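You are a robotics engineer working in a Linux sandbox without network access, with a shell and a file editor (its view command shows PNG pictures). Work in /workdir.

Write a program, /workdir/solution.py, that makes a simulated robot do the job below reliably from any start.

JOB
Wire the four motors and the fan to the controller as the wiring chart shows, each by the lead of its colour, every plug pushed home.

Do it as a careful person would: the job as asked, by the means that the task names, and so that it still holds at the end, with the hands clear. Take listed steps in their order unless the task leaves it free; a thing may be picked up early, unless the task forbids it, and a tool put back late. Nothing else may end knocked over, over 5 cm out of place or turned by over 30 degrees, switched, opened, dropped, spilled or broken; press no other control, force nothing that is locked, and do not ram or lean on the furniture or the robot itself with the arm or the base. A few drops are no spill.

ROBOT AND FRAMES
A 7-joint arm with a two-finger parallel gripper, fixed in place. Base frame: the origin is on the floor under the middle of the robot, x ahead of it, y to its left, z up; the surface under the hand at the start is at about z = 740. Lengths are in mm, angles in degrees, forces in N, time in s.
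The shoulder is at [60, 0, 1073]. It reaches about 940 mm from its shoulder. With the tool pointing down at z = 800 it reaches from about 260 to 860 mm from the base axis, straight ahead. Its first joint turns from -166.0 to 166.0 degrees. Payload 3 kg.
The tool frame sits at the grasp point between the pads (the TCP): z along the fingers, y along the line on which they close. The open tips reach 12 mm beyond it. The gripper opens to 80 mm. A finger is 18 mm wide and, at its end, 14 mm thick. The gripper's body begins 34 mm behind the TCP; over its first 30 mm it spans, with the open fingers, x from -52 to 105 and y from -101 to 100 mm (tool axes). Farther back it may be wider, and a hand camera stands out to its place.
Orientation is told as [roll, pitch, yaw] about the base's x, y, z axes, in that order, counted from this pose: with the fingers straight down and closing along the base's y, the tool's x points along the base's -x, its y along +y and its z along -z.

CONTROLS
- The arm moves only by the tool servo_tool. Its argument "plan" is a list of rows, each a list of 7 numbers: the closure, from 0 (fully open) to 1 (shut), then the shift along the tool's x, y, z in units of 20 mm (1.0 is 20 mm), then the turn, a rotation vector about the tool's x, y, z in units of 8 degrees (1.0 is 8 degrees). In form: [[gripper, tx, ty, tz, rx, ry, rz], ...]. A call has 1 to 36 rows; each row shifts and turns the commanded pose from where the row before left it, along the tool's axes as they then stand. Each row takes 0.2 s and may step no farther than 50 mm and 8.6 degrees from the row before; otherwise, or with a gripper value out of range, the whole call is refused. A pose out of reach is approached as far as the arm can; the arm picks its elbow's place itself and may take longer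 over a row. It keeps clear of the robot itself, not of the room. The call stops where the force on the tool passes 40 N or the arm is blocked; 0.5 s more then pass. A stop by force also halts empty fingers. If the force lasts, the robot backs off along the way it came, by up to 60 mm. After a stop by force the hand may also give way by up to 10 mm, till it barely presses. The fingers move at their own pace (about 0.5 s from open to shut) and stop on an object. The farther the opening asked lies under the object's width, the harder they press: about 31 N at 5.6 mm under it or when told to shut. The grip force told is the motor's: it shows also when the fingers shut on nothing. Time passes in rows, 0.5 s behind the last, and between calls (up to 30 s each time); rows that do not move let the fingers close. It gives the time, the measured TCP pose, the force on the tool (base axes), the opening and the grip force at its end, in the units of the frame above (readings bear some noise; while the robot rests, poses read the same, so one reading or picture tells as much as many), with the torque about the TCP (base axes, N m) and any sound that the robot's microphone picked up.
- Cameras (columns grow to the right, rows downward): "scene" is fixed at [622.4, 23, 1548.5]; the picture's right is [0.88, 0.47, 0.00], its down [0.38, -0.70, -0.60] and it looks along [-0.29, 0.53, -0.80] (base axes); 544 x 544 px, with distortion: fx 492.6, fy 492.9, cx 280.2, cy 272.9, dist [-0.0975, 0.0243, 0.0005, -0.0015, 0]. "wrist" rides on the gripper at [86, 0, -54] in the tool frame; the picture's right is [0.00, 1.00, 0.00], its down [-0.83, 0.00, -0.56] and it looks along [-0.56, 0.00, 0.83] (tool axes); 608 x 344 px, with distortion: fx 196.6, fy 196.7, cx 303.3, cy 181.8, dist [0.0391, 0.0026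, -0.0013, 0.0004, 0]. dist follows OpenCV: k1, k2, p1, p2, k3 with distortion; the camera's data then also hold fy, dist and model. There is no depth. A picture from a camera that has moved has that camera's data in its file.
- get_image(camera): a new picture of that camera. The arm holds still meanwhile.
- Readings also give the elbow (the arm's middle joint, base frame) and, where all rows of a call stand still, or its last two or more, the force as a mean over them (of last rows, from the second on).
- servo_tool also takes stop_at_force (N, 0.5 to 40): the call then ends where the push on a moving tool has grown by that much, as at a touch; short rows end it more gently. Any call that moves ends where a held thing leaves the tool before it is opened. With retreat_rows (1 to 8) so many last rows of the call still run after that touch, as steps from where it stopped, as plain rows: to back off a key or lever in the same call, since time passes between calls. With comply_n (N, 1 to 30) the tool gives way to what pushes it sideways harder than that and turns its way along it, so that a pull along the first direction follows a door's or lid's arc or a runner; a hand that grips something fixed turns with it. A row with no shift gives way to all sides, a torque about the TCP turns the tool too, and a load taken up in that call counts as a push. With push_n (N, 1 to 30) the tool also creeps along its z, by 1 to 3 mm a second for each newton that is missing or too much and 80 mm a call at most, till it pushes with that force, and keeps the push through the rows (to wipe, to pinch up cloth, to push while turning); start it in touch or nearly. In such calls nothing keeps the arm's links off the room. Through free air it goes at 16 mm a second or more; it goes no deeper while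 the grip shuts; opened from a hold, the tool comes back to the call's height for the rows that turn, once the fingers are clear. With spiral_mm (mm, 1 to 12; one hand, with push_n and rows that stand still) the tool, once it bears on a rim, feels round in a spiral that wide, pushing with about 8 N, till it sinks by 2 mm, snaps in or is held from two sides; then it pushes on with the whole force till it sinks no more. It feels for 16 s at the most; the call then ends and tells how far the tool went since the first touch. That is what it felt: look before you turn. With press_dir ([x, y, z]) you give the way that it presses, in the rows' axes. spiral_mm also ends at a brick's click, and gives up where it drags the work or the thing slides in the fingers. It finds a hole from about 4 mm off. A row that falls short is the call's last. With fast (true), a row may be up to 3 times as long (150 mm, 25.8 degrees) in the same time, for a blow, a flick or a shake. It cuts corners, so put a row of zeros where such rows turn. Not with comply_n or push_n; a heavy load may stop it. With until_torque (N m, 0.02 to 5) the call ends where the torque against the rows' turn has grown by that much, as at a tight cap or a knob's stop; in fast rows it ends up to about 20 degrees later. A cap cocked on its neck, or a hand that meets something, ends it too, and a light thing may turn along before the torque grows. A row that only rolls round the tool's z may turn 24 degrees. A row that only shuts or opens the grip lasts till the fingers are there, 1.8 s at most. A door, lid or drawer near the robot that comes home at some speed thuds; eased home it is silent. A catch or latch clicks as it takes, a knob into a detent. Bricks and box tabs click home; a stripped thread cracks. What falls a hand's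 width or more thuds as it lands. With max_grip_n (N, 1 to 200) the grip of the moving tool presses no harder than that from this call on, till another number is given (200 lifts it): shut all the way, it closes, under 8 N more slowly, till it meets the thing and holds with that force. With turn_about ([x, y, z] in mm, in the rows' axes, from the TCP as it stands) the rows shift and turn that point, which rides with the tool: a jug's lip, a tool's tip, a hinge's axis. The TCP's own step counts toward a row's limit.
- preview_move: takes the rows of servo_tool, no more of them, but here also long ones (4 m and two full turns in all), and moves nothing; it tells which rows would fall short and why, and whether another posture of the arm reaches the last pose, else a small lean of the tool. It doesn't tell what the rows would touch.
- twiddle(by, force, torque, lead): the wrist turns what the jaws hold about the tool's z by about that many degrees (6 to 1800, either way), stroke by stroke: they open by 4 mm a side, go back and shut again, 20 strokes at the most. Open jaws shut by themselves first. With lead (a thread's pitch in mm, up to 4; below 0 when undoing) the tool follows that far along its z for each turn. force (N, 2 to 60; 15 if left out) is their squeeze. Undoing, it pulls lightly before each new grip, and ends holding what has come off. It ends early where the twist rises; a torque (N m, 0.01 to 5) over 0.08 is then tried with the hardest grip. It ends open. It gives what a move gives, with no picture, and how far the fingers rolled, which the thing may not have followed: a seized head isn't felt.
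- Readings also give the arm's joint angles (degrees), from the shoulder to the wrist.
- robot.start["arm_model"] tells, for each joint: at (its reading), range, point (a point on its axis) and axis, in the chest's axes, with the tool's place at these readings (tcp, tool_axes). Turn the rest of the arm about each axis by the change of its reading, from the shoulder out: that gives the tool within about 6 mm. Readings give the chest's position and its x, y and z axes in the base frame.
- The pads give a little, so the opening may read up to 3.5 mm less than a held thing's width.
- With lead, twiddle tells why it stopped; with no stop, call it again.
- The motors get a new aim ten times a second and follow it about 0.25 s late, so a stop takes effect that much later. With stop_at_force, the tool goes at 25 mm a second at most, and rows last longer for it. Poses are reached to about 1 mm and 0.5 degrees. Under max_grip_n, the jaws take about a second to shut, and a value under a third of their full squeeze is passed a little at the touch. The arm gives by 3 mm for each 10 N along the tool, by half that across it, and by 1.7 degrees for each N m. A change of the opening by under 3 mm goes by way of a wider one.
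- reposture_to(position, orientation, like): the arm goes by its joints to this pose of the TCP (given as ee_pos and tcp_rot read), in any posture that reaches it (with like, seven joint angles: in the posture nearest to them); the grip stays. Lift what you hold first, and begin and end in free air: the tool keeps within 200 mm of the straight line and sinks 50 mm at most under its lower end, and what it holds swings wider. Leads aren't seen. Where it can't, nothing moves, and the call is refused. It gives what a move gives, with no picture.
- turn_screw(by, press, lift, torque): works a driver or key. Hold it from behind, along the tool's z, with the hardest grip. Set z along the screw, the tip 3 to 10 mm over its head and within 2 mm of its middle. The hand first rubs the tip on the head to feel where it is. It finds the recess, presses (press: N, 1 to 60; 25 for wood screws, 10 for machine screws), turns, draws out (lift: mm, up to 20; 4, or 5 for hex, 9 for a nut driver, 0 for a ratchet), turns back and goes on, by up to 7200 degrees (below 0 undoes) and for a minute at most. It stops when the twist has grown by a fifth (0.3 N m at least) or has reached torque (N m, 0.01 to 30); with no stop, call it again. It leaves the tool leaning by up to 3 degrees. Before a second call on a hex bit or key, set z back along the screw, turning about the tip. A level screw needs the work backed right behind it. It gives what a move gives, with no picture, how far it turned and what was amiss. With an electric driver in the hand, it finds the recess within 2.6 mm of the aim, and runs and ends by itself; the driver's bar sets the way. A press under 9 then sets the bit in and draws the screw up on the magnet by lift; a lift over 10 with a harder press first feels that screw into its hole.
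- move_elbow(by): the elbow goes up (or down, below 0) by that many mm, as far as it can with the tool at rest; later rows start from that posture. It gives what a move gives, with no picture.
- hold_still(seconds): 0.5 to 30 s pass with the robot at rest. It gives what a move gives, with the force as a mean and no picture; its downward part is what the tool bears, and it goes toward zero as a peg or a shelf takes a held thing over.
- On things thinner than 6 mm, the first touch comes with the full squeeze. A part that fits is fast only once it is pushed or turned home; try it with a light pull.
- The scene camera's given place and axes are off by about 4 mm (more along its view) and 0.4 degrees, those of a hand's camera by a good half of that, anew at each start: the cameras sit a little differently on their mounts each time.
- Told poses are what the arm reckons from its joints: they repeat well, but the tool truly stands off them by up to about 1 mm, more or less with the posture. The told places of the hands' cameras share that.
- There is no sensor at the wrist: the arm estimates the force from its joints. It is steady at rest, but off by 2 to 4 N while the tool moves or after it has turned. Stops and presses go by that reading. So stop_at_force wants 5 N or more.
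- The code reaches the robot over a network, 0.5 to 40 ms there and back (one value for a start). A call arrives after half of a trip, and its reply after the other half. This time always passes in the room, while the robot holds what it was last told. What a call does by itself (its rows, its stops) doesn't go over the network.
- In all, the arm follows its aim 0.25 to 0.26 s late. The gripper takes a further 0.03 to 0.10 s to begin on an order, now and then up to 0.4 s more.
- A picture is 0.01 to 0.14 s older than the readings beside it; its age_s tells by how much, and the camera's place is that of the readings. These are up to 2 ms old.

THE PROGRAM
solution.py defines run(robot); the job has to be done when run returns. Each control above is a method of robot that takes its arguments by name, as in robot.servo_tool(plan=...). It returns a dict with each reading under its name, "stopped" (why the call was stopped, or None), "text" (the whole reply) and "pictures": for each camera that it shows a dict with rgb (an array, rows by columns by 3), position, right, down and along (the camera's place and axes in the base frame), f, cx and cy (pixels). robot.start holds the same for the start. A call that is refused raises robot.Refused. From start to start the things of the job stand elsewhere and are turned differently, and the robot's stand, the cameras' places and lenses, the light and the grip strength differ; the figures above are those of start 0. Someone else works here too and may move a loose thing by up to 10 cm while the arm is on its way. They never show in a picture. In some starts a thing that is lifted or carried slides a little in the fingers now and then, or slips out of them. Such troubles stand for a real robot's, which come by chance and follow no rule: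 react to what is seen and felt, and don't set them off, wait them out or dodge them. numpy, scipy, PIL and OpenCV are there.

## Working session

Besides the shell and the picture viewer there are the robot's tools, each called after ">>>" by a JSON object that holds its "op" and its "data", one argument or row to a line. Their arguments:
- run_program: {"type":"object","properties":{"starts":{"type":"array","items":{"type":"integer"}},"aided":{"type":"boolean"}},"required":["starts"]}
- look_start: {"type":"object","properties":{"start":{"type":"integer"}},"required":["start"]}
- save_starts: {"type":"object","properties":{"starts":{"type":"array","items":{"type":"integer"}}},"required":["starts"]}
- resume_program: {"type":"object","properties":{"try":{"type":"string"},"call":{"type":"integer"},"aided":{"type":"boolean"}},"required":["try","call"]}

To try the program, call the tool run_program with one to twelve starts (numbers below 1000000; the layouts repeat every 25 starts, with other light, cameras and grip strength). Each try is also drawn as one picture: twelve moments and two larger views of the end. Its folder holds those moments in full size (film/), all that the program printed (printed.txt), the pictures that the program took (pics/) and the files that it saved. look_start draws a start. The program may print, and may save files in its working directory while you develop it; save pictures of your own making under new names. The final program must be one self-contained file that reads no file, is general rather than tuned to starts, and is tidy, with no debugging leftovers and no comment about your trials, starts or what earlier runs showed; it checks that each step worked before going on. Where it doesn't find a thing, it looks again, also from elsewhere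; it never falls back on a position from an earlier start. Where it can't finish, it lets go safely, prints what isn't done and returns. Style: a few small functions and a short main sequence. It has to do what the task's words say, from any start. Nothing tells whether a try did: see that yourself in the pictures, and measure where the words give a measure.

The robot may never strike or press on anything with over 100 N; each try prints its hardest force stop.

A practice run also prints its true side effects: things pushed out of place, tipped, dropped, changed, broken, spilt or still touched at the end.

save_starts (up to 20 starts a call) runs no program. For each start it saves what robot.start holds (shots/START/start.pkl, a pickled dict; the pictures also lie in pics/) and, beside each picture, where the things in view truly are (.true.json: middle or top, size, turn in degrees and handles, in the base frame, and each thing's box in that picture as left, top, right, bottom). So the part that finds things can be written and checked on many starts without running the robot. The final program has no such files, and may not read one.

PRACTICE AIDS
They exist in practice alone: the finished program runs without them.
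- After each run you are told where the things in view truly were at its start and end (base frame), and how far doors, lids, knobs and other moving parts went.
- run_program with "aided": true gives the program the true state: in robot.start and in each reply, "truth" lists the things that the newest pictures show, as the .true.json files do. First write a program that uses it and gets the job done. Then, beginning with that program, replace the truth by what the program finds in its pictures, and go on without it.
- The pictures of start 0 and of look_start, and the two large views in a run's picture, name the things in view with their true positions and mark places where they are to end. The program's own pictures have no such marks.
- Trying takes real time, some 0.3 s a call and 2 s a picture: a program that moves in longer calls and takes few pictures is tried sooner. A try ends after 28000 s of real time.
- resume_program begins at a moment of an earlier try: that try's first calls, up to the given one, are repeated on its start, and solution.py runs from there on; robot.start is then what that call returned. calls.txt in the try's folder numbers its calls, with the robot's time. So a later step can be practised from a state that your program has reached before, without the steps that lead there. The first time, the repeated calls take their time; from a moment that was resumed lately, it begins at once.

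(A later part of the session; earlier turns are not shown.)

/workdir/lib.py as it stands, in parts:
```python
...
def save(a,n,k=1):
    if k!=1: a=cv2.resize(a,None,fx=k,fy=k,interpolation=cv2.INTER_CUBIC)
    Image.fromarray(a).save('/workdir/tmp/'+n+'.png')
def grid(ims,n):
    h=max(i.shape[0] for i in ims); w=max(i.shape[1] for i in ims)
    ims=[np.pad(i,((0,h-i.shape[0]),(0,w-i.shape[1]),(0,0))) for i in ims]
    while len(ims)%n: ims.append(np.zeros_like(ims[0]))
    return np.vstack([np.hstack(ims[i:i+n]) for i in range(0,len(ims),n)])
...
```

```bash
cd /workdir; cat runs/007*/printed.txt
```

```text
[483.7 596.6 739.3 314.9] [ 1.8 -0.2 -0.8 -0.1 -0.  -0.1] [np.True_, 9, np.float64(0.5164831653053644)]
yellow 0 [(array([-337.2,  -53.2,    5.7]), np.float64(-1.8928297224669564), 90, [740.0, 751.0]), (array([-289.8,  -55.2,    5.7]), np.float64(-1.8928297224669564), 90, [740.0, 751.0])]
  op 15.2 15.2 end [0.1 1.4 1.7] 4.0 True  it sank and bears again, or is h
yellow 1 [(array([-284.2,  -34. ,    5.7]), np.float64(37.107170277533044), 90, [740.0, 751.0])]
  stopped stopped in row 6: the force on the tool changed by as much as was asked; the commanded pose now lies on the row's line, as far along as the tool got [-0.8  0.2 18. ]
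blue 0 [(array([ -76.1, -119.9,    5.7]), np.float64(2.1071702775330436), 90, [740.0, 751.0]), (array([ -28.1, -118.4,    5.7]), np.float64(2.1071702775330436), 90, [740.0, 751.0])]
  op 15.2 15.2 end [-0.1 -0.2  1.9] 5.6 True  it sank and bears again, or is h
blue 1 [(array([ -18.2, -102.8,    5.7]), np.float64(-50.892829722466956), 90, [740.0, 751.0])]
  stopped stopped in row 6: the force on the tool passed its limit at 40 N (the readings are from after the stop); the commanded pose is now the measured one [0.1 0.2 1.6]
red 0 [(array([-174.5,  -71.3,    5.7]), np.float64(-21.892829722466956), 90, [740.0, 751.0]), (array([-129.9,  -90.3,    5.7]), np.float64(-21.892829722466956), 90, [740.0, 751.0])]
Traceback (most recent call last):
  File "solution.py", line 216, in run
    print('  op',op,op2,'end',h.pose()[0]-e,round(h.reading['clock']-t0,1),'snap' in h.reading['text'],h.reading['stopped'][17:50])
                                                                                                       ~~~~~~~~~~~~~~~~~~~~^^^^^^^
TypeError: 'NoneType' object is not subscriptable
[415.  596.4 741.2 314.8] [-0.4 -0.8  7.7  0.   0.   0.1] [np.True_, 9, np.float64(0.7068026970879279)]
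yellow 0 [(array([-305.5, -105.4,    3.8]), np.float64(-15.777519565290845), 90, [740.0, 751.0]), (array([-258.8, -118. ,    3.8]), np.float64(-15.777519565290845), 90, [740.0, 751.0])]
  op 15.0 15.0 end [-0.9 -1.   2. ] 9.2 True  it sank and bears again, or is h
yellow 1 [(array([-247.8,  -31.7,    3.8]), np.float64(34.222480434709155), 90, [740.0, 751.0])]
  stopped stopped in row 2: the force on the tool changed by as much as was asked; the commanded pose now lies on the row's line, as far along as the tool got [-0.4 -0.8 37.2]
blue 0 [(array([-44.1, -53.5,   3.8]), np.float64(-10.777519565290845), 90, [740.0, 751.0]), (array([  3.4, -62.5,   3.8]), np.float64(-10.777519565290845), 90, [740.0, 751.0])]
  op 15.0 15.0 end [-1.1 -0.3  1. ] 9.1 True  it sank and bears again, or is h
blue 1 [(array([  1.9, -61.1,   3.8]), np.float64(-34.777519565290845), 90, [740.0, 751.0])]
  stopped stopped in row 6: the force on the tool passed its limit at 40 N (the readings are from after the stop); the commanded pose is now the measured one [ 0.  -0.2  3.5]
red 0 [(array([-163.4,  -94.3,    3.8]), np.float64(-10.777519565290845), 90, [740.0, 751.0]), (array([-116.7, -104. ,    3.8]), np.float64(-10.777519565290845), 90, [740.0, 751.0])]
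  stopped stopped in row 6: the force on the tool changed by as much as was asked; the commanded pose now lies on the row's line, as far along as the tool got [-0.3  0.6  6.7]
red 1 [(array([-163.4,  -94.3,    3.8]), np.float64(-10.777519565290845), 90, [740.0, 751.0]), (array([-116.7, -104. ,    3.8]), np.float64(-10.777519565290845), 90, [740.0, 751.0])]
  stopped stopped in row 6: the force on the tool changed by as much as was asked; the commanded pose now lies on the row's line, as far along as the tool got [0.4 0.8 6.5]
green 0 [(array([153.2, -54.9,   3.8]), np.float64(-30.777519565290845), 90, [740.0, 751.0]), (array([193.6, -79.4,   3.8]), np.float64(-30.777519565290845), 90, [740.0, 751.0])]
  op 15.0 15.0 end [-0.3  1.   2. ] 7.0 True  it sank and bears again, or is h
green 1 [(array([196.5, -76.6,   3.8]), np.float64(-29.777519565290845), 90, [740.0, 751.0])]
  op 15.2 15.2 end [-0.4 -0.6  0.7] 6.0 True  it sank and bears again, or is h
white 0 [(array([  11.4, -141. ,    3.8]), np.float64(-12.777519565290845), 90, [740.0, 751.0]), (array([  58.9, -151.4,    3.8]), np.float64(-11.777519565290845), 90, [740.0, 751.0])]
  stopped stopped in row 6: the force on the tool changed by as much as was asked; the commanded pose now lies on the row's line, as far along as the tool got [0.5 0.6 3.2]
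white 1 [(array([  11.4, -141. ,    3.8]), np.float64(-12.777519565290845), 90, [740.0, 751.0]), (array([  58.9, -151.4,    3.8]), np.float64(-11.777519565290845), 90, [740.0, 751.0])]
  stopped stopped in row 6: the force on the tool changed by as much as was asked; the commanded pose now lies on the row's line, as far along as the tool got [-0.3  0.2  3.1]
[448.9 490.7 739.9 315. ] [ 0.8 -0.6  3.2 -0.  -0.  -0.1] [np.True_, 10, np.float64(0.6004272029257152)]
yellow 0 [(array([-310.5, -141.9,    5.1]), np.float64(1.0174127200170915), 90, [740.0, 751.0]), (array([-263.2, -141.2,    5.1]), np.float64(1.0174127200170915), 90, [740.0, 751.0])]
  op 15.4 15.4 end [-0.9  1.2  0.7] 3.3 True  it sank and bears again, or is h
yellow 1 [(array([-259.7,  -30.2,    5.1]), np.float64(28.01741272001709), 90, [740.0, 751.0])]
  stopped stopped in row 5: the force on the tool changed by as much as was asked; the commanded pose now lies on the row's line, as far along as the tool got [-0.5  0.3 16.7]
blue 0 [(array([-56.7, -91.7,   5.1]), np.float64(28.01741272001709), 90, [740.0, 751.0]), (array([-13.6, -69.7,   5.1]), np.float64(27.01741272001709), 90, [740.0, 751.0])]
  op 15.4 15.4 end [-1.1  0.9  1.3] 5.7 True  it sank and bears again, or is h
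blue 1 [(array([-13.6, -58.4,   5.1]), np.float64(-33.98258727998291), 90, [740.0, 751.0])]
  op 15.4 15.4 end [-0.6  1.2  1.4] 5.1 True  it sank and bears again, or is h
red 0 [(array([-209.4,  -96. ,    5.1]), np.float64(4.0174127200170915), 90, [740.0, 751.0]), (array([-162.1,  -95.2,    5.1]), np.float64(1.0174127200170915), 90, [740.0, 751.0])]
  stopped stopped in row 6: the force on the tool changed by as much as was asked; the commanded pose now lies on the row's line, as far along as the tool got [0.  1.3 6. ]
red 1 [(array([-209.4,  -96. ,    5.1]), np.float64(4.0174127200170915), 90, [740.0, 751.0]), (array([-162.1,  -95.2,    5.1]), np.float64(1.0174127200170915), 90, [740.0, 751.0])]
  stopped stopped in row 6: the force on the tool changed by as much as was asked; the commanded pose now lies on the row's line, as far along as the tool got [0.1 0.1 5.5]
green 0 [(array([230.4, -42.1,   5.1]), np.float64(-21.98258727998291), 90, [740.0, 751.0]), (array([274.9, -59.7,   5.1]), np.float64(-21.98258727998291), 90, [740.0, 751.0])]
  op 15.4 15.4 end [-0.4  1.2  1.1] 5.9 True  it sank and bears again, or is h
green 1 [(array([272.8, -59. ,   5.1]), np.float64(-41.98258727998291), 90, [740.0, 751.0])]
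  stopped stopped in row 6: the force on the tool changed by as much as was asked; the commanded pose now lies on the row's line, as far along as the tool got [-0.2  1.8 13.1]
white 0 [(array([  68.5, -107.9,    5.1]), np.float64(3.0174127200170915), 90, [740.0, 751.0]), (array([ 115.8, -107.2,    5.1]), np.float64(1.0174127200170915), 90, [740.0, 751.0])]
  stopped stopped in row 6: the force on the tool changed by as much as was asked; the commanded pose now lies on the row's line, as far along as the tool got [-2.3  0.3  5.2]
white 1 [(array([  68.5, -107.9,    5.1]), np.float64(3.0174127200170915), 90, [740.0, 751.0]), (array([ 115.8, -107.2,    5.1]), np.float64(1.0174127200170915), 90, [740.0, 751.0])]
  stopped stopped in row 6: the force on the tool changed by as much as was asked; the commanded pose now lies on the row's line, as far along as the tool got [-0.2  0.3  5.2]
```

```bash
cd /workdir && ls -la && cat core.py && cat hand0.py
```

```text
total 80
drwxr-xr-x  7 agent agent  4096 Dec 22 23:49 .
drwxr-xr-x 22 root  root   4096 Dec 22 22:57 ..
-rw-r--r--  1 agent agent  1905 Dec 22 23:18 arm0.txt
-rw-r--r--  1 agent agent  4667 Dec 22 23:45 ba.py
-rw-r--r--  1 agent agent  1305 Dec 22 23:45 ba2.py
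-rw-r--r--  1 agent agent  2256 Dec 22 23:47 ba3.py
-rw-r--r--  1 agent agent  2474 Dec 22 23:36 coarse.py
-rw-r--r--  1 agent agent  5884 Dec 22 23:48 core.py
-rw-r--r--  1 agent agent  2248 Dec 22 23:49 hand0.py
-rw-r--r--  1 agent agent  2013 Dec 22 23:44 lib.py
drwxr-xr-x  2 agent agent  4096 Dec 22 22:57 pics
drwxr-xr-x 20 agent agent  4096 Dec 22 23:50 runs
drwxr-xr-x 32 agent agent  4096 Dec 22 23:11 shots
-rw-r--r--  1 agent agent 10871 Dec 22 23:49 solution.py
drwxr-xr-x  3 agent agent  4096 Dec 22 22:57 start0
drwxr-xr-x  2 agent agent  4096 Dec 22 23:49 tmp
import cv2
import numpy as np
from scipy.optimize import least_squares
from scipy.spatial.transform import Rotation

TABLE = 740.0
X, Y, Z = np.eye(3)
DOWN = np.diag([-1.0, 1.0, -1.0])
HOUSINGS = np.array([-285.0, -217.0, -149.0, 142.0, 210.0])
SOCKET_Z = 36.0
PAD_CORNER = np.array([9.0, 49.5, 9.0])


def turn(*degrees):
    return Rotation.from_euler("xyz", degrees, degrees=True).as_matrix()


def upright(heading=0.0, lean=0.0):
    return turn(0, -lean, 90 + heading) @ DOWN


class Picture:
    def __init__(self, data):
        self.rgb = data["rgb"].astype(np.float32)
        self.place = np.array(data["position"], float)
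        self.axes = np.array([data["right"], data["down"], data["along"]], float).T
        self.focal = np.array([data["f"], data.get("fy", data["f"])])
        self.centre = np.array([data["cx"], data["cy"]])
        self.dist = np.array(data.get("dist", np.zeros(5)), float)

    def moved(self, place, axes):
        other = object.__new__(Picture)
        other.__dict__ = dict(self.__dict__, place=place, axes=axes)
        return other

    def mounted(self, offset):
        return self.moved(self.place + self.axes @ offset[:3], self.axes @ turn(*offset[3:]))

    def within(self, origin, axes):
        return self.moved((self.place - origin) @ axes, axes.T @ self.axes)

    def project(self, points):
        c = (points - self.place) @ self.axes
        depth = np.maximum(c[..., 2], np.hypot(c[..., 0], c[..., 1]) / 2 + 1e-6)
        x, y = c[..., 0] / depth, c[..., 1] / depth
        k1, k2, p1, p2, k3 = self.dist
        r = x * x + y * y
        bent = [x * k + 2 * p1 * x * y + p2 * (r + 2 * x * x), y * k + p1 * (r + 2 * y * y) + 2 * p2 * x * y]
        return np.stack(bent, -1) * self.focal + self.centre

    def sample(self, points, image=None):
        image = self.rgb if image is None else image
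        return cv2.remap(image, self.project(points).astype(np.float32), None, cv2.INTER_LINEAR,
                         borderValue=[np.nan] * 4)


def search_rig(pic):
    cells = np.arange(-1300, 1300, 3.0)
    x, y = np.meshgrid(cells, cells)
    layers = np.dstack([np.log(pic.sample(np.dstack([x, y, 0 * x + TABLE + z])) + 15) @ np.float32(mix)
                        for z, mix in ((63, [1 / 3] * 3), (7, [1, 0, -1]))])
    layers = np.where(np.isfinite(layers), layers, np.nanmedian(layers, (0, 1)))
    grid = np.dstack(np.meshgrid(np.arange(-900, 900, 4.0), np.arange(300, 1050, 4.0)))

    def band(image, u, v, width, depth):
        return np.roll(cv2.blur(image, (width // 4 + 1, depth // 4 + 1)), (-round(v / 4), -round(u / 4)), (0, 1))

    best = (-1.0,)
    for yaw in np.arange(0, 360, 1.5):
        spots = grid @ turn(0, 0, yaw)[:2, :2].T
        top, wood = cv2.split(cv2.remap(layers, np.float32((spots - cells[0]) / 3), None, cv2.INTER_LINEAR))
        dark = band(top, 0, 44, 192, 32)
        white = [band(top, u, 8, 48, 8) for u in HOUSINGS]
        gaps = [band(top, u, 8, 0, 8) for u in (-251, -183, 176)]
        board = [band(wood, u, -6, 176, 4) - band(wood, u, -26, 176, 12) for u in (-220, -40, 140)]
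        cues = [(np.min(white[:3], 0) - dark) / 0.7, (np.mean(white[3:], 0) - dark) / 0.7,
                (np.mean(white, 0) - np.mean(gaps, 0)) / 0.8, np.min(board, 0) / 0.25]
        score = np.prod(np.clip(cues, 0, 1), 0)[:, 90:-90]
        row, column = np.unravel_index(score.argmax(), score.shape)
        best = max(best, (score[row, column], *spots[row, column + 90], TABLE, yaw))
    return best[0], np.array(best[1:])


def spot(pic, centre, right, up, size, is_dark, reach):
    cell = 0.25
    a, b = np.meshgrid(*[np.arange(-s - reach, s + reach + cell / 2, cell) for s in size])
    patch = np.nan_to_num(pic.sample(centre + a[..., None] * right + b[..., None] * up).mean(-1), nan=128)
    n = round(reach / cell)
    pattern = cv2.GaussianBlur(np.float32(~is_dark(a, b)), (0, 0), 2.5)[n:-n, n:-n]
    score = np.nan_to_num(cv2.matchTemplate(patch, pattern, cv2.TM_CCOEFF_NORMED))
    row, column = np.unravel_index(score.argmax(), score.shape)
    return pic.project(centre + cell * ((column - n) * right + (row - n) * up)), score[row, column]


def fit_rig(pics, in_tool, guess):
    prior = np.r_[guess, np.zeros(6)]
    spread = np.array([10, 10, 2, 2, 4, 4, 4, 0.25, 0.25, 0.25])
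    state = prior

    def socket(state, u):
        return state[:3] + turn(0, 0, state[3]) @ [u, 0, SOCKET_Z]

    def misfit(state):
        errors = [(pic.mounted(state[4:]).project(socket(state, u)) - pixel) / 1.2 for pic, u, pixel in sockets]
        errors += [(in_tool.mounted(state[4:]).project(corner) - pixel) / 0.25 for corner, pixel in pads]
        return np.concatenate(errors + [(state - prior) / spread])

    for reach in (18, 6, 3):
        along, inward, _ = turn(0, 0, state[3]).T
        sockets, pads = [], []
        for pic in pics:
            for u in HOUSINGS:
                sight = socket(state, u) - pic.place
                if np.linalg.norm(sight) < min(260, sight @ inward / 0.45):
                    pixel, score = spot(pic.mounted(state[4:]), socket(state, u), along, Z, (11, 6),
                                        lambda a, b: (abs(a) < 6.7) & (abs(b) < 3), reach)
                    sockets += [(pic, u, pixel)] * int(score > 0.85)
        for side in (-1, 1):
            corner = PAD_CORNER * [1, side, 1] - 3 * Z
            pixel, score = spot(in_tool.mounted(state[4:]), corner, side * Y, Z, (4, 6),
                                lambda a, b: (a < 0) & (b < 3), min(reach, 12))
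            pads += [(corner, pixel)] * int(score > 0.8)
        state = least_squares(misfit, state, loss="soft_l1").x
    good = len({u for _, u, _ in sockets}) >= 4 and len(pads) == 2 and np.median(abs(misfit(state))) < 1
    return state[:4], state[4:], good, len(sockets), np.abs(misfit(state))[:-10].max()


class Hand:
    def __init__(self, robot):
        self.robot, self.reading = robot, robot.start
        self.origin, self.axes, self.mount = np.zeros(3), np.eye(3), np.zeros(6)
        self.closure = 1 - robot.start["opening"] / 80
        self.aim = self.pose()

    def pose(self):
        return (self.reading["ee_pos"] - self.origin) @ self.axes, self.axes.T @ turn(*self.reading["tcp_rot"]) @ DOWN

    def work_at(self, rig):
        place, axes = self.origin + self.axes @ self.aim[0], self.axes @ self.aim[1]
        self.origin, self.axes = rig[:3], turn(0, 0, rig[3])
        self.aim = (place - self.origin) @ self.axes, self.axes.T @ axes

    def run(self, rows, **options):
        plan = [[float(np.clip(self.closure, 0, 1))] + [float(v) for v in row] for row in rows]
        self.reading = self.robot.servo_tool(plan=plan, **options)
        place, axes = self.pose()
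        if self.reading["stopped"] or "push_n" in options or np.linalg.norm(place - self.aim[0]) > 2:
            self.aim = place, axes
        return not self.reading["stopped"]

    def move(self, *poses, step=30, **options):
        rows = []
        for place, axes in poses:
            shift, spin = place - self.aim[0], Rotation.from_matrix(self.aim[1].T @ axes).as_rotvec(degrees=True)
            count = int(max(np.linalg.norm(shift) / step, np.linalg.norm(spin) / 8)) + 1
            for i in range(count):
                now = self.aim[1] @ Rotation.from_rotvec(spin * i / count, degrees=True).as_matrix()
                rows.append(np.r_[shift @ now / 20, spin / 8] / count)
            self.aim = np.array(place, float), axes
        for first in range(0, len(rows) - 36, 36):
            aim = self.aim
            if not self.run(rows[first:first + 36], **options):
                return False
            self.aim = aim
        return self.run(rows[(len(rows) - 1) // 36 * 36:], **options)

    def open_to(self, width):
        self.closure = 1 - width / 80
        self.run([np.zeros(6)])

    def look(self, camera="wrist"):
        self.shot = self.robot.get_image(camera=camera)
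        pic = Picture(self.shot["pictures"][camera])
        return (pic.mounted(self.mount) if camera == "wrist" else pic).within(self.origin, self.axes)
```

```bash
cd /workdir && cat lib.py && diff <(cat core.py hand0.py) solution.py; ls runs runs/007_start0 runs/007_start0/pics | head -100
```

```text
import numpy as np, cv2, json, pickle, glob, os
from PIL import Image
from scipy.spatial.transform import Rotation as Rot
def loadpic(path):
    j=json.load(open(path[:-4]+'.json'))
    p={k:(np.array(v,float) if isinstance(v,list) else v) for k,v in j.items()}
    p['rgb']=np.array(Image.open(path).convert('RGB'))
    return p
def start(s): return pickle.load(open(f'/workdir/shots/{s}/start.pkl','rb'))
def KD(p): return np.array([[p['f'],0,p['cx']],[0,p.get('fy',p['f']),p['cy']],[0,0,1.]]),np.array(p.get('dist',np.zeros(5)),float)
def RC(p): return np.array([p['right'],p['down'],p['along']],float)
def proj(p,X):
    X=np.asarray(X,float); c=(X-p['position'])@RC(p).T
    x=c[...,0]/c[...,2]; y=c[...,1]/c[...,2]; K,d=KD(p); r2=x*x+y*y
    k=1+d[0]*r2+d[1]*r2**2+d[4]*r2**3
    xd=x*k+2*d[2]*x*y+d[3]*(r2+2*x*x); yd=y*k+d[2]*(r2+2*y*y)+2*d[3]*x*y
    return np.stack([K[0,0]*xd+K[0,2],K[1,1]*yd+K[1,2]],-1)
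def ray(p,uv):
    K,d=KD(p); n=cv2.undistortPointsIter(np.array(uv,float).reshape(-1,1,2),K,d,None,None,(3,50,1e-9)).reshape(-1,2)
    r=np.c_[n,np.ones(len(n))]@RC(p); return r/np.linalg.norm(r,axis=1)[:,None]
def onz(p,uv,z):
    r=ray(p,uv); return p['position']+r*((z-p['position'][2])/r[:,2])[:,None]
def plane(p,o,a,b,nu,nv):
    u,v=np.meshgrid(np.arange(nu),np.arange(nv))
    X=np.array(o)+u[...,None]*np.array(a)+v[...,None]*np.array(b)
    m=proj(p,X).astype('float32')
    return cv2.remap(p['rgb'],m[...,0],m[...,1],cv2.INTER_CUBIC)
def save(a,n,k=1):
    if k!=1: a=cv2.resize(a,None,fx=k,fy=k,interpolation=cv2.INTER_CUBIC)
    Image.fromarray(a).save('/workdir/tmp/'+n+'.png')
def grid(ims,n):
    h=max(i.shape[0] for i in ims); w=max(i.shape[1] for i in ims)
    ims=[np.pad(i,((0,h-i.shape[0]),(0,w-i.shape[1]),(0,0))) for i in ims]
    while len(ims)%n: ims.append(np.zeros_like(ims[0]))
    return np.vstack([np.hstack(ims[i:i+n]) for i in range(0,len(ims),n)])
def log6(s): return pickle.load(open(f'/workdir/runs/006_start{s}/log.pkl','rb'))
S6=[0,1,2,3,4,5,6,7,9,14,20,21]
175a176,220
> 
> import pickle
> np.set_printoptions(suppress=True,linewidth=200,precision=1)
> W={'red':(-285,0),'yellow':(-217,-80),'blue':(-149,-40),'green':(80,142),'white':(40,210)}
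> LOG=[]
> def run(robot):
>     h=Hand(robot)
>     def look(tag):
>         p=h.look(); LOG.append(dict(tag=tag,pic=h.shot['pictures']['wrist'],truth=h.shot.get('truth'),reading={k:v for k,v in h.reading.items() if k not in('pictures','truth')},rig=rig,mount=h.mount)); return p
>     _,rig=search_rig(Picture(robot.start['pictures']['scene'])); h.work_at(rig)
>     h.move((np.array([0,-120,250]),upright()))
>     pics=[]
>     for u,v,z,a,t in ((190,-60,100,0,5),(110,-90,110,-25,10),(-160,-90,110,25,10),(-230,-60,100,0,5)):
>         h.move((np.array([u,v,z]),upright(a,t))); h.look(); pics.append(Picture(h.shot['pictures']['wrist']))
>     t=pics[-1].within(np.array(h.reading['ee_pos']),turn(*h.reading['tcp_rot'])@DOWN); t.rgb=np.max([p.rgb for p in pics],0)
>     rig,h.mount,*r=fit_rig(pics,t,rig); print(rig,h.mount,r); h.work_at(rig)
>     def plugs(c):
>         out=[]
>         tr=h.shot['truth']; tr=tr['things'] if isinstance(tr,dict) else tr
>         for t in tr:
>             if t['name']==c+' plug':
>                 p=(np.array(t['centre'])-h.origin)@h.axes; a=(t['yaw']-rig[3]+90)%180-90
>                 if not(p[2]>25 and p[1]>-16): out.append((p,a,t['tilt'],t['foot_top_z']))
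>         return sorted(out,key=lambda x:x[0][0])
>     for c in ('yellow','blue','red','green','white'):
>         for k in (0,1):
>             h.closure=1-28/80
>             h.move((np.array([-30,-110,220]),upright(0,-20))); look('over')
>             P=plugs(c); print(c,k,P)
>             if not P: continue
>             p,a,_,_=P[0]; u=W[c][k]
>             R=upright(a,12); d=turn(0,0,a)@Y; g=p-3*d-R[:,2]*7
>             h.move((g+[0,0,90]-20*d,upright(a,-10))); look('hover')
>             h.move((g+[0,0,35],R)); look('low')
>             if not h.move((g,R),step=6,stop_at_force=10): print('  stopped',h.reading['stopped'],h.pose()[0]-g); h.move((g+[0,0,90],R)); continue
>             look('open'); h.open_to(0); look('shut'); op=h.reading['opening']
>             R2=upright(0,12); e=np.array([u,-14,SOCKET_Z])-R2[:,2]*7
>             h.move((g+[0,0,45],R),(np.array([u,-50,60]),R2),(e-13*Y,R2),step=20); look('front'); op2=h.reading['opening']
>             t0=h.reading['clock']
>             h.run([np.zeros(6)]*3,push_n=20,spiral_mm=3,press_dir=[float(x) for x in R2.T@Y])
>             print('  op',op,op2,'end',h.pose()[0]-e,round(h.reading['clock']-t0,1),'snap' in h.reading['text'],h.reading['stopped'][17:50])
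>             look('in'); h.open_to(24)
>             h.move((h.aim[0]+[0,-3,60],R2)); look('after')
>     h.move((np.array([-30,-140,200]),upright(0,0))); look('end')
>     pickle.dump(LOG,open('log.pkl','wb'))
runs:
003_start2
004_start0
005_start0
006_start0
006_start1
006_start14
006_start2
006_start20
006_start21
006_start3
006_start4
006_start5
006_start6
006_start7
006_start9
007_start0
007_start11
007_start3

runs/007_start0:
calls.txt
film
film.png
pics
printed.txt
solution.py

runs/007_start0/pics:
000_scene.json
000_scene.png
000_wrist.json
000_wrist.png
004_wrist.json
004_wrist.png
006_wrist.json
006_wrist.png
009_wrist.json
009_wrist.png
011_wrist.json
011_wrist.png
013_wrist.json
013_wrist.png
016_wrist.json
016_wrist.png
018_wrist.json
018_wrist.png
020_wrist.json
020_wrist.png
022_wrist.json
022_wrist.png
025_wrist.json
025_wrist.png
027_wrist.json
027_wrist.png
031_wrist.json
031_wrist.png
033_wrist.json
033_wrist.png
035_wrist.json
035_wrist.png
038_wrist.json
038_wrist.png
043_wrist.json
043_wrist.png
045_wrist.json
045_wrist.png
047_wrist.json
047_wrist.png
049_wrist.json
049_wrist.png
052_wrist.json
052_wrist.png
054_wrist.json
054_wrist.png
057_wrist.json
057_wrist.png
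060_wrist.json
060_wrist.png
062_wrist.json
062_wrist.png
065_wrist.json
065_wrist.png
067_wrist.json
067_wrist.png
072_wrist.json
072_wrist.png
074_wrist.json
074_wrist.png
076_wrist.json
076_wrist.png
079_wrist.json
079_wrist.png
081_wrist.json
081_wrist.png
083_wrist.json
083_wrist.png
```

View /workdir/runs/007_start3/film.png

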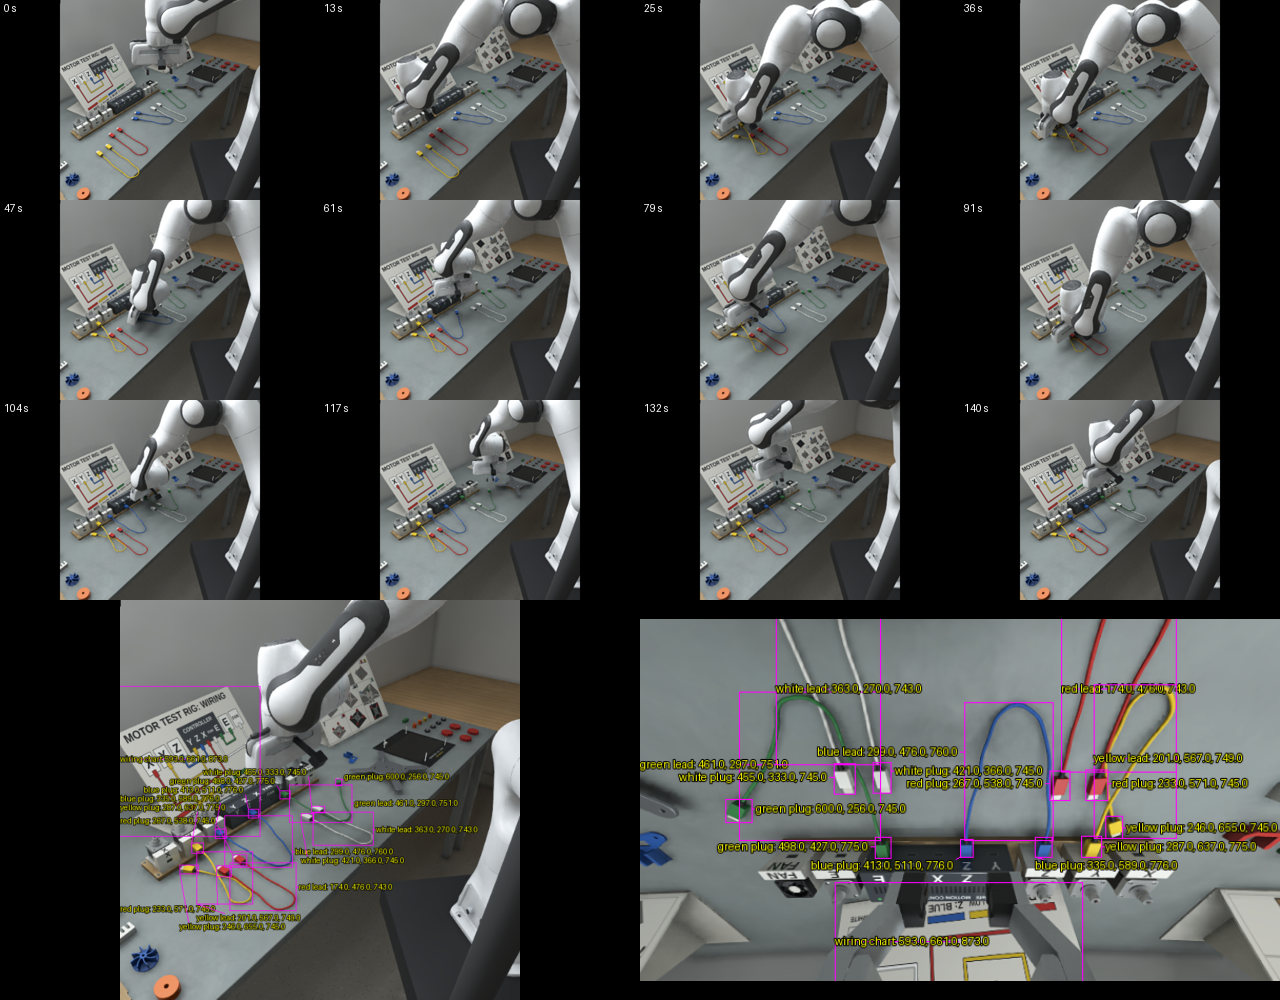

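```bash
cd /workdir && cat runs/007_start0/printed.txt | cut -c1-250; cat runs/007_start3/printed.txt | cut -c1-250; python3 -c "
import json;print(json.dumps(json.load(open('shots/0/pics/000_scene.true.json')))[:3500])" 2>/dev/null || ls shots/0 shots/0/*
```

```text
[483.7 596.6 739.3 314.9] [ 1.8 -0.2 -0.8 -0.1 -0.  -0.1] [np.True_, 9, np.float64(0.5164831653053644)]
yellow 0 [(array([-337.2,  -53.2,    5.7]), np.float64(-1.8928297224669564), 90, [740.0, 751.0]), (array([-289.8,  -55.2,    5.7]), np.float64(-1.8928297224669564), 90, [740.0, 751.0])]
  op 15.2 15.2 end [0.1 1.4 1.7] 4.0 True  it sank and bears again, or is h
yellow 1 [(array([-284.2,  -34. ,    5.7]), np.float64(37.107170277533044), 90, [740.0, 751.0])]
  stopped stopped in row 6: the force on the tool changed by as much as was asked; the commanded pose now lies on the row's line, as far along as the tool got [-0.8  0.2 18. ]
blue 0 [(array([ -76.1, -119.9,    5.7]), np.float64(2.1071702775330436), 90, [740.0, 751.0]), (array([ -28.1, -118.4,    5.7]), np.float64(2.1071702775330436), 90, [740.0, 751.0])]
  op 15.2 15.2 end [-0.1 -0.2  1.9] 5.6 True  it sank and bears again, or is h
blue 1 [(array([ -18.2, -102.8,    5.7]), np.float64(-50.892829722466956), 90, [740.0, 751.0])]
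  stopped stopped in row 6: the force on the tool passed its limit at 40 N (the readings are from after the stop); the commanded pose is now the measured one [0.1 0.2 1.6]
red 0 [(array([-174.5,  -71.3,    5.7]), np.float64(-21.892829722466956), 90, [740.0, 751.0]), (array([-129.9,  -90.3,    5.7]), np.float64(-21.892829722466956), 90, [740.0, 751.0])]
Traceback (most recent call last):
  File "solution.py", line 216, in run
    print('  op',op,op2,'end',h.pose()[0]-e,round(h.reading['clock']-t0,1),'snap' in h.reading['text'],h.reading['stopped'][17:50])
                                                                                                       ~~~~~~~~~~~~~~~~~~~~^^^^^^^
TypeError: 'NoneType' object is not subscriptable
[448.9 490.7 739.9 315. ] [ 0.8 -0.6  3.2 -0.  -0.  -0.1] [np.True_, 10, np.float64(0.6004272029257152)]
yellow 0 [(array([-310.5, -141.9,    5.1]), np.float64(1.0174127200170915), 90, [740.0, 751.0]), (array([-263.2, -141.2,    5.1]), np.float64(1.0174127200170915), 90, [740.0, 751.0])]
  op 15.4 15.4 end [-0.9  1.2  0.7] 3.3 True  it sank and bears again, or is h
yellow 1 [(array([-259.7,  -30.2,    5.1]), np.float64(28.01741272001709), 90, [740.0, 751.0])]
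  stopped stopped in row 5: the force on the tool changed by as much as was asked; the commanded pose now lies on the row's line, as far along as the tool got [-0.5  0.3 16.7]
blue 0 [(array([-56.7, -91.7,   5.1]), np.float64(28.01741272001709), 90, [740.0, 751.0]), (array([-13.6, -69.7,   5.1]), np.float64(27.01741272001709), 90, [740.0, 751.0])]
  op 15.4 15.4 end [-1.1  0.9  1.3] 5.7 True  it sank and bears again, or is h
blue 1 [(array([-13.6, -58.4,   5.1]), np.float64(-33.98258727998291), 90, [740.0, 751.0])]
  op 15.4 15.4 end [-0.6  1.2  1.4] 5.1 True  it sank and bears again, or is h
red 0 [(array([-209.4,  -96. ,    5.1]), np.float64(4.0174127200170915), 90, [740.0, 751.0]), (array([-162.1,  -95.2,    5.1]), np.float64(1.0174127200170915), 90, [740.0, 751.0])]
  stopped stopped in row 6: the force on the tool changed by as much as was asked; the commanded pose now lies on the row's line, as far along as the tool got [0.  1.3 6. ]
red 1 [(array([-209.4,  -96. ,    5.1]), np.float64(4.0174127200170915), 90, [740.0, 751.0]), (array([-162.1,  -95.2,    5.1]), np.float64(1.0174127200170915), 90, [740.0, 751.0])]
  stopped stopped in row 6: the force on the tool changed by as much as was asked; the commanded pose now lies on the row's line, as far along as the tool got [0.1 0.1 5.5]
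green 0 [(array([230.4, -42.1,   5.1]), np.float64(-21.98258727998291), 90, [740.0, 751.0]), (array([274.9, -59.7,   5.1]), np.float64(-21.98258727998291), 90, [740.0, 751.0])]
  op 15.4 15.4 end [-0.4  1.2  1.1] 5.9 True  it sank and bears again, or is h
green 1 [(array([272.8, -59. ,   5.1]), np.float64(-41.98258727998291), 90, [740.0, 751.0])]
  stopped stopped in row 6: the force on the tool changed by as much as was asked; the commanded pose now lies on the row's line, as far along as the tool got [-0.2  1.8 13.1]
white 0 [(array([  68.5, -107.9,    5.1]), np.float64(3.0174127200170915), 90, [740.0, 751.0]), (array([ 115.8, -107.2,    5.1]), np.float64(1.0174127200170915), 90, [740.0, 751.0])]
  stopped stopped in row 6: the force on the tool changed by as much as was asked; the commanded pose now lies on the row's line, as far along as the tool got [-2.3  0.3  5.2]
white 1 [(array([  68.5, -107.9,    5.1]), np.float64(3.0174127200170915), 90, [740.0, 751.0]), (array([ 115.8, -107.2,    5.1]), np.float64(1.0174127200170915), 90, [740.0, 751.0])]
  stopped stopped in row 6: the force on the tool changed by as much as was asked; the commanded pose now lies on the row's line, as far along as the tool got [-0.2  0.3  5.2]
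{"time_s": 0.0, "things": [{"name": "red lead", "centre": [219.0, 605.0, 743.0], "corners": [[160.0, 559.0, 742.0], [311.0, 618.0, 745.0], [292.0, 662.0, 745.0], [148.0, 598.0, 742.0]], "top_z": 746.0, "box": [205, 227, 284, 251]}, {"name": "red plug", "centre": [309.0, 670.0, 745.0], "size": [16.0, 11.0, 41.0], "yaw": -67.0, "tilt": 90, "foot_top_z": [740.0, 751.0], "box": [284, 229, 302, 239]}, {"name": "red plug", "centre": [328.0, 625.0, 745.0], "size": [16.0, 11.0, 41.0], "yaw": -67.0, "tilt": 90, "foot_top_z": [740.0, 751.0], "box": [281, 246, 300, 255]}, {"name": "yellow lead", "centre": [144.0, 706.0, 743.0], "corners": [[79.0, 671.0, 742.0], [100.0, 642.0, 742.0], [226.0, 750.0, 745.0], [194.0, 785.0, 745.0]], "top_z": 746.0, "box": [202, 184, 277, 212]}, {"name": "yellow plug", "centre": [208.0, 798.0, 745.0], "size": [16.0, 11.0, 41.0], "yaw": -47.0, "tilt": 90, "foot_top_z": [740.0, 751.0], "box": [271, 179, 289, 188]}, {"name": "yellow plug", "centre": [240.0, 763.0, 745.0], "size": [16.0, 11.0, 41.0], "yaw": -47.0, "tilt": 90, "foot_top_z": [740.0, 751.0], "box": [277, 192, 294, 202]}, {"name": "blue lead", "centre": [289.0, 469.0, 743.0], "corners": [[230.0, 430.0, 742.0], [255.0, 403.0, 742.0], [367.0, 519.0, 745.0], [332.0, 552.0, 745.0]], "top_z": 746.0, "box": [196, 275, 283, 317]}, {"name": "blue plug", "centre": [345.0, 566.0, 745.0], "size": [16.0, 11.0, 41.0], "yaw": -43.0, "tilt": 90, "foot_top_z": [740.0, 751.0], "box": [275, 268, 295, 279]}, {"name": "blue plug", "centre": [380.0, 533.0, 745.0], "size": [16.0, 11.0, 41.0], "yaw": -43.0, "tilt": 90, "foot_top_z": [740.0, 751.0], "box": [282, 285, 303, 297]}, {"name": "green lead", "centre": [554.0, 277.0, 743.0], "corners": [[508.0, 216.0, 742.0], [542.0, 203.0, 742.0], [614.0, 349.0, 745.0], [570.0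, 369.0, 745.0]], "top_z": 746.0, "box": [270, 402, 364, 485]}, {"name": "green plug", "centre": [578.0, 386.0, 745.0], "size": [16.0, 11.0, 41.0], "yaw": -25.0, "tilt": 90, "foot_top_z": [740.0, 751.0], "box": [344, 388, 364, 405]}, {"name": "green plug", "centre": [622.0, 366.0, 745.0], "size": [16.0, 11.0, 41.0], "yaw": -25.0, "tilt": 90, "foot_top_z": [740.0, 751.0], "box": [363, 408, 384, 426]}, {"name": "white lead", "centre": [327.0, 398.0, 743.0], "corners": [[287.0, 334.0, 742.0], [410.0, 441.0, 745.0], [378.0, 476.0, 745.0], [261.0, 364.0, 742.0]], "top_z": 746.0, "box": [190, 311, 284, 353]}, {"name": "white plug", "centre": [392.0, 489.0, 745.0], "size": [16.0, 11.0, 41.0], "yaw": -48.0, "tilt": 90, "foot_top_z": [740.0, 751.0], "box": [277, 304, 299, 316]}, {"name": "white plug", "centre": [424.0, 454.0, 745.0], "size": [16.0, 11.0, 41.0], "yaw": -48.0, "tilt": 90, "foot_top_z": [740.0, 751.0], "box": [283, 325, 305, 337]}, {"name": "orange pulley", "centre": [-14.0, 742.0, 748.0], "size": [42.0, 40.0, 17.0], "yaw": -45.0, "tilt": 0, "foot_top_z": [740.0, 757.0], "box": [181, 159, 199, 175]}]}
```

```bash
cd /workdir && cat runs/007_start0/calls.txt | cut -c1-200 | tail -22; python3 -c "
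from lib import *
ims=[np.array(Image.open(f'runs/007_start0/pics/{n:03d}_wrist.png').convert('RGB'))[::-1,::-1] for n in (72,74,76,79,81,83)]
save(grid(ims,2),'a')
L=pickle.load(open('runs/007_start3/log.pkl','rb'))
for i,l in enumerate(L): print(i,l['tag'],np.round(l['reading']['contact_force'],1),end=' | ')
"
```

```text
51 60.5 s get_image
52 62.4 s servo_tool
53 62.5 s get_image
54 64.4 s servo_tool
55 64.4 s get_image
56 65.5 s servo_tool
57 65.5 s get_image
58 67.6 s servo_tool
59 68.7 s servo_tool
60 70.8 s servo_tool
61 70.9 s get_image
62 72.8 s servo_tool
63 72.8 s get_image
64 74.0 s servo_tool
65 74.1 s get_image
66 76.0 s servo_tool
67 76.0 s get_image
68 76.9 s servo_tool
69 76.9 s get_image
70 79.6 s servo_tool
71 79.6 s get_image
72 88.4 s servo_tool
0 over [-2.8  4.  -1.9] | 1 hover [0.  1.9 1. ] | 2 low [-1.9  0.8 -1. ] | 3 open [-4.7 -1.7  3.4] | 4 shut [-0.6 -2.2  6.3] | 5 front [-0.9 -0.5  1. ] | 6 in [-1.7 -1.9  0. ] | 7 after [ 0.7 -1.5 -2.4] | 8 over [1.2 4.3 0.1] | 9 hover [-1.3  1.6 -0.4] | 10 low [-0.7  0.3 -0.8] | 11 over [ 0.4  2.  -0.5] | 12 hover [-2.4  2.5 -0.2] | 13 low [-2.5 -0.9  1. ] | 14 open [-0.1  0.   6. ] | 15 shut [-1.3 -0.4  5.5] | 16 front [ 1.6 -0.3 -0.9] | 17 in [ 2.6  0.8 -2.7] | 18 after [ 3.1 -0.8 -2.8] | 19 over [ 4.   3.3 -2.7] | 20 hover [3.8 1.1 0.9] | 21 low [ 2.9 -2.6  0.7] | 22 open [0.  1.3 4.5] | 23 shut [-0.1  1.3  0.3] | 24 front [-1.1  1.6 -1.1] | 25 in [-3.   1.6 -0.7] | 26 after [ 0.   3.5 -3.2] | 27 over [ 1.7  4.4 -3.7] | 28 hover [-1.4  3.2 -3.6] | 29 low [-1.4  2.6 -2.2] | 30 over [1.3 0.7 0.1] | 31 hover [-0.5  2.5  0.7] | 32 low [-0.9 -0.6  1.3] | 33 over [ 0.5  3.5 -1. ] | 34 hover [1.3 3.7 1.4] | 35 low [2.4 0.9 0.7] | 36 open [-3.8 -1.5  7.3] | 37 shut [-2.5 -1.8  6.4] | 38 front [-3.4  0.4 -0.4] |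 39 in [-5.6 -2.  -1. ] | 40 after [-1.8 -0.6 -1.6] | 41 over [-1.5  3.3 -2.3] | 42 hover [ 0.  -0.9 -0.9] | 43 low [-3.2 -3.   1.6] | 44 over [ 2.5  2.3 -3.3] | 45 hover [ 1.6  3.8 -1.9] | 46 low [ 0.   2.4 -0.6] | 47 over [ 0.3  2.3 -0.9] | 48 hover [1.  3.8 0.1] | 49 low [-1.8  0.2  0.3] | 50 end [ 0.9  2.6 -0.5] | 
```

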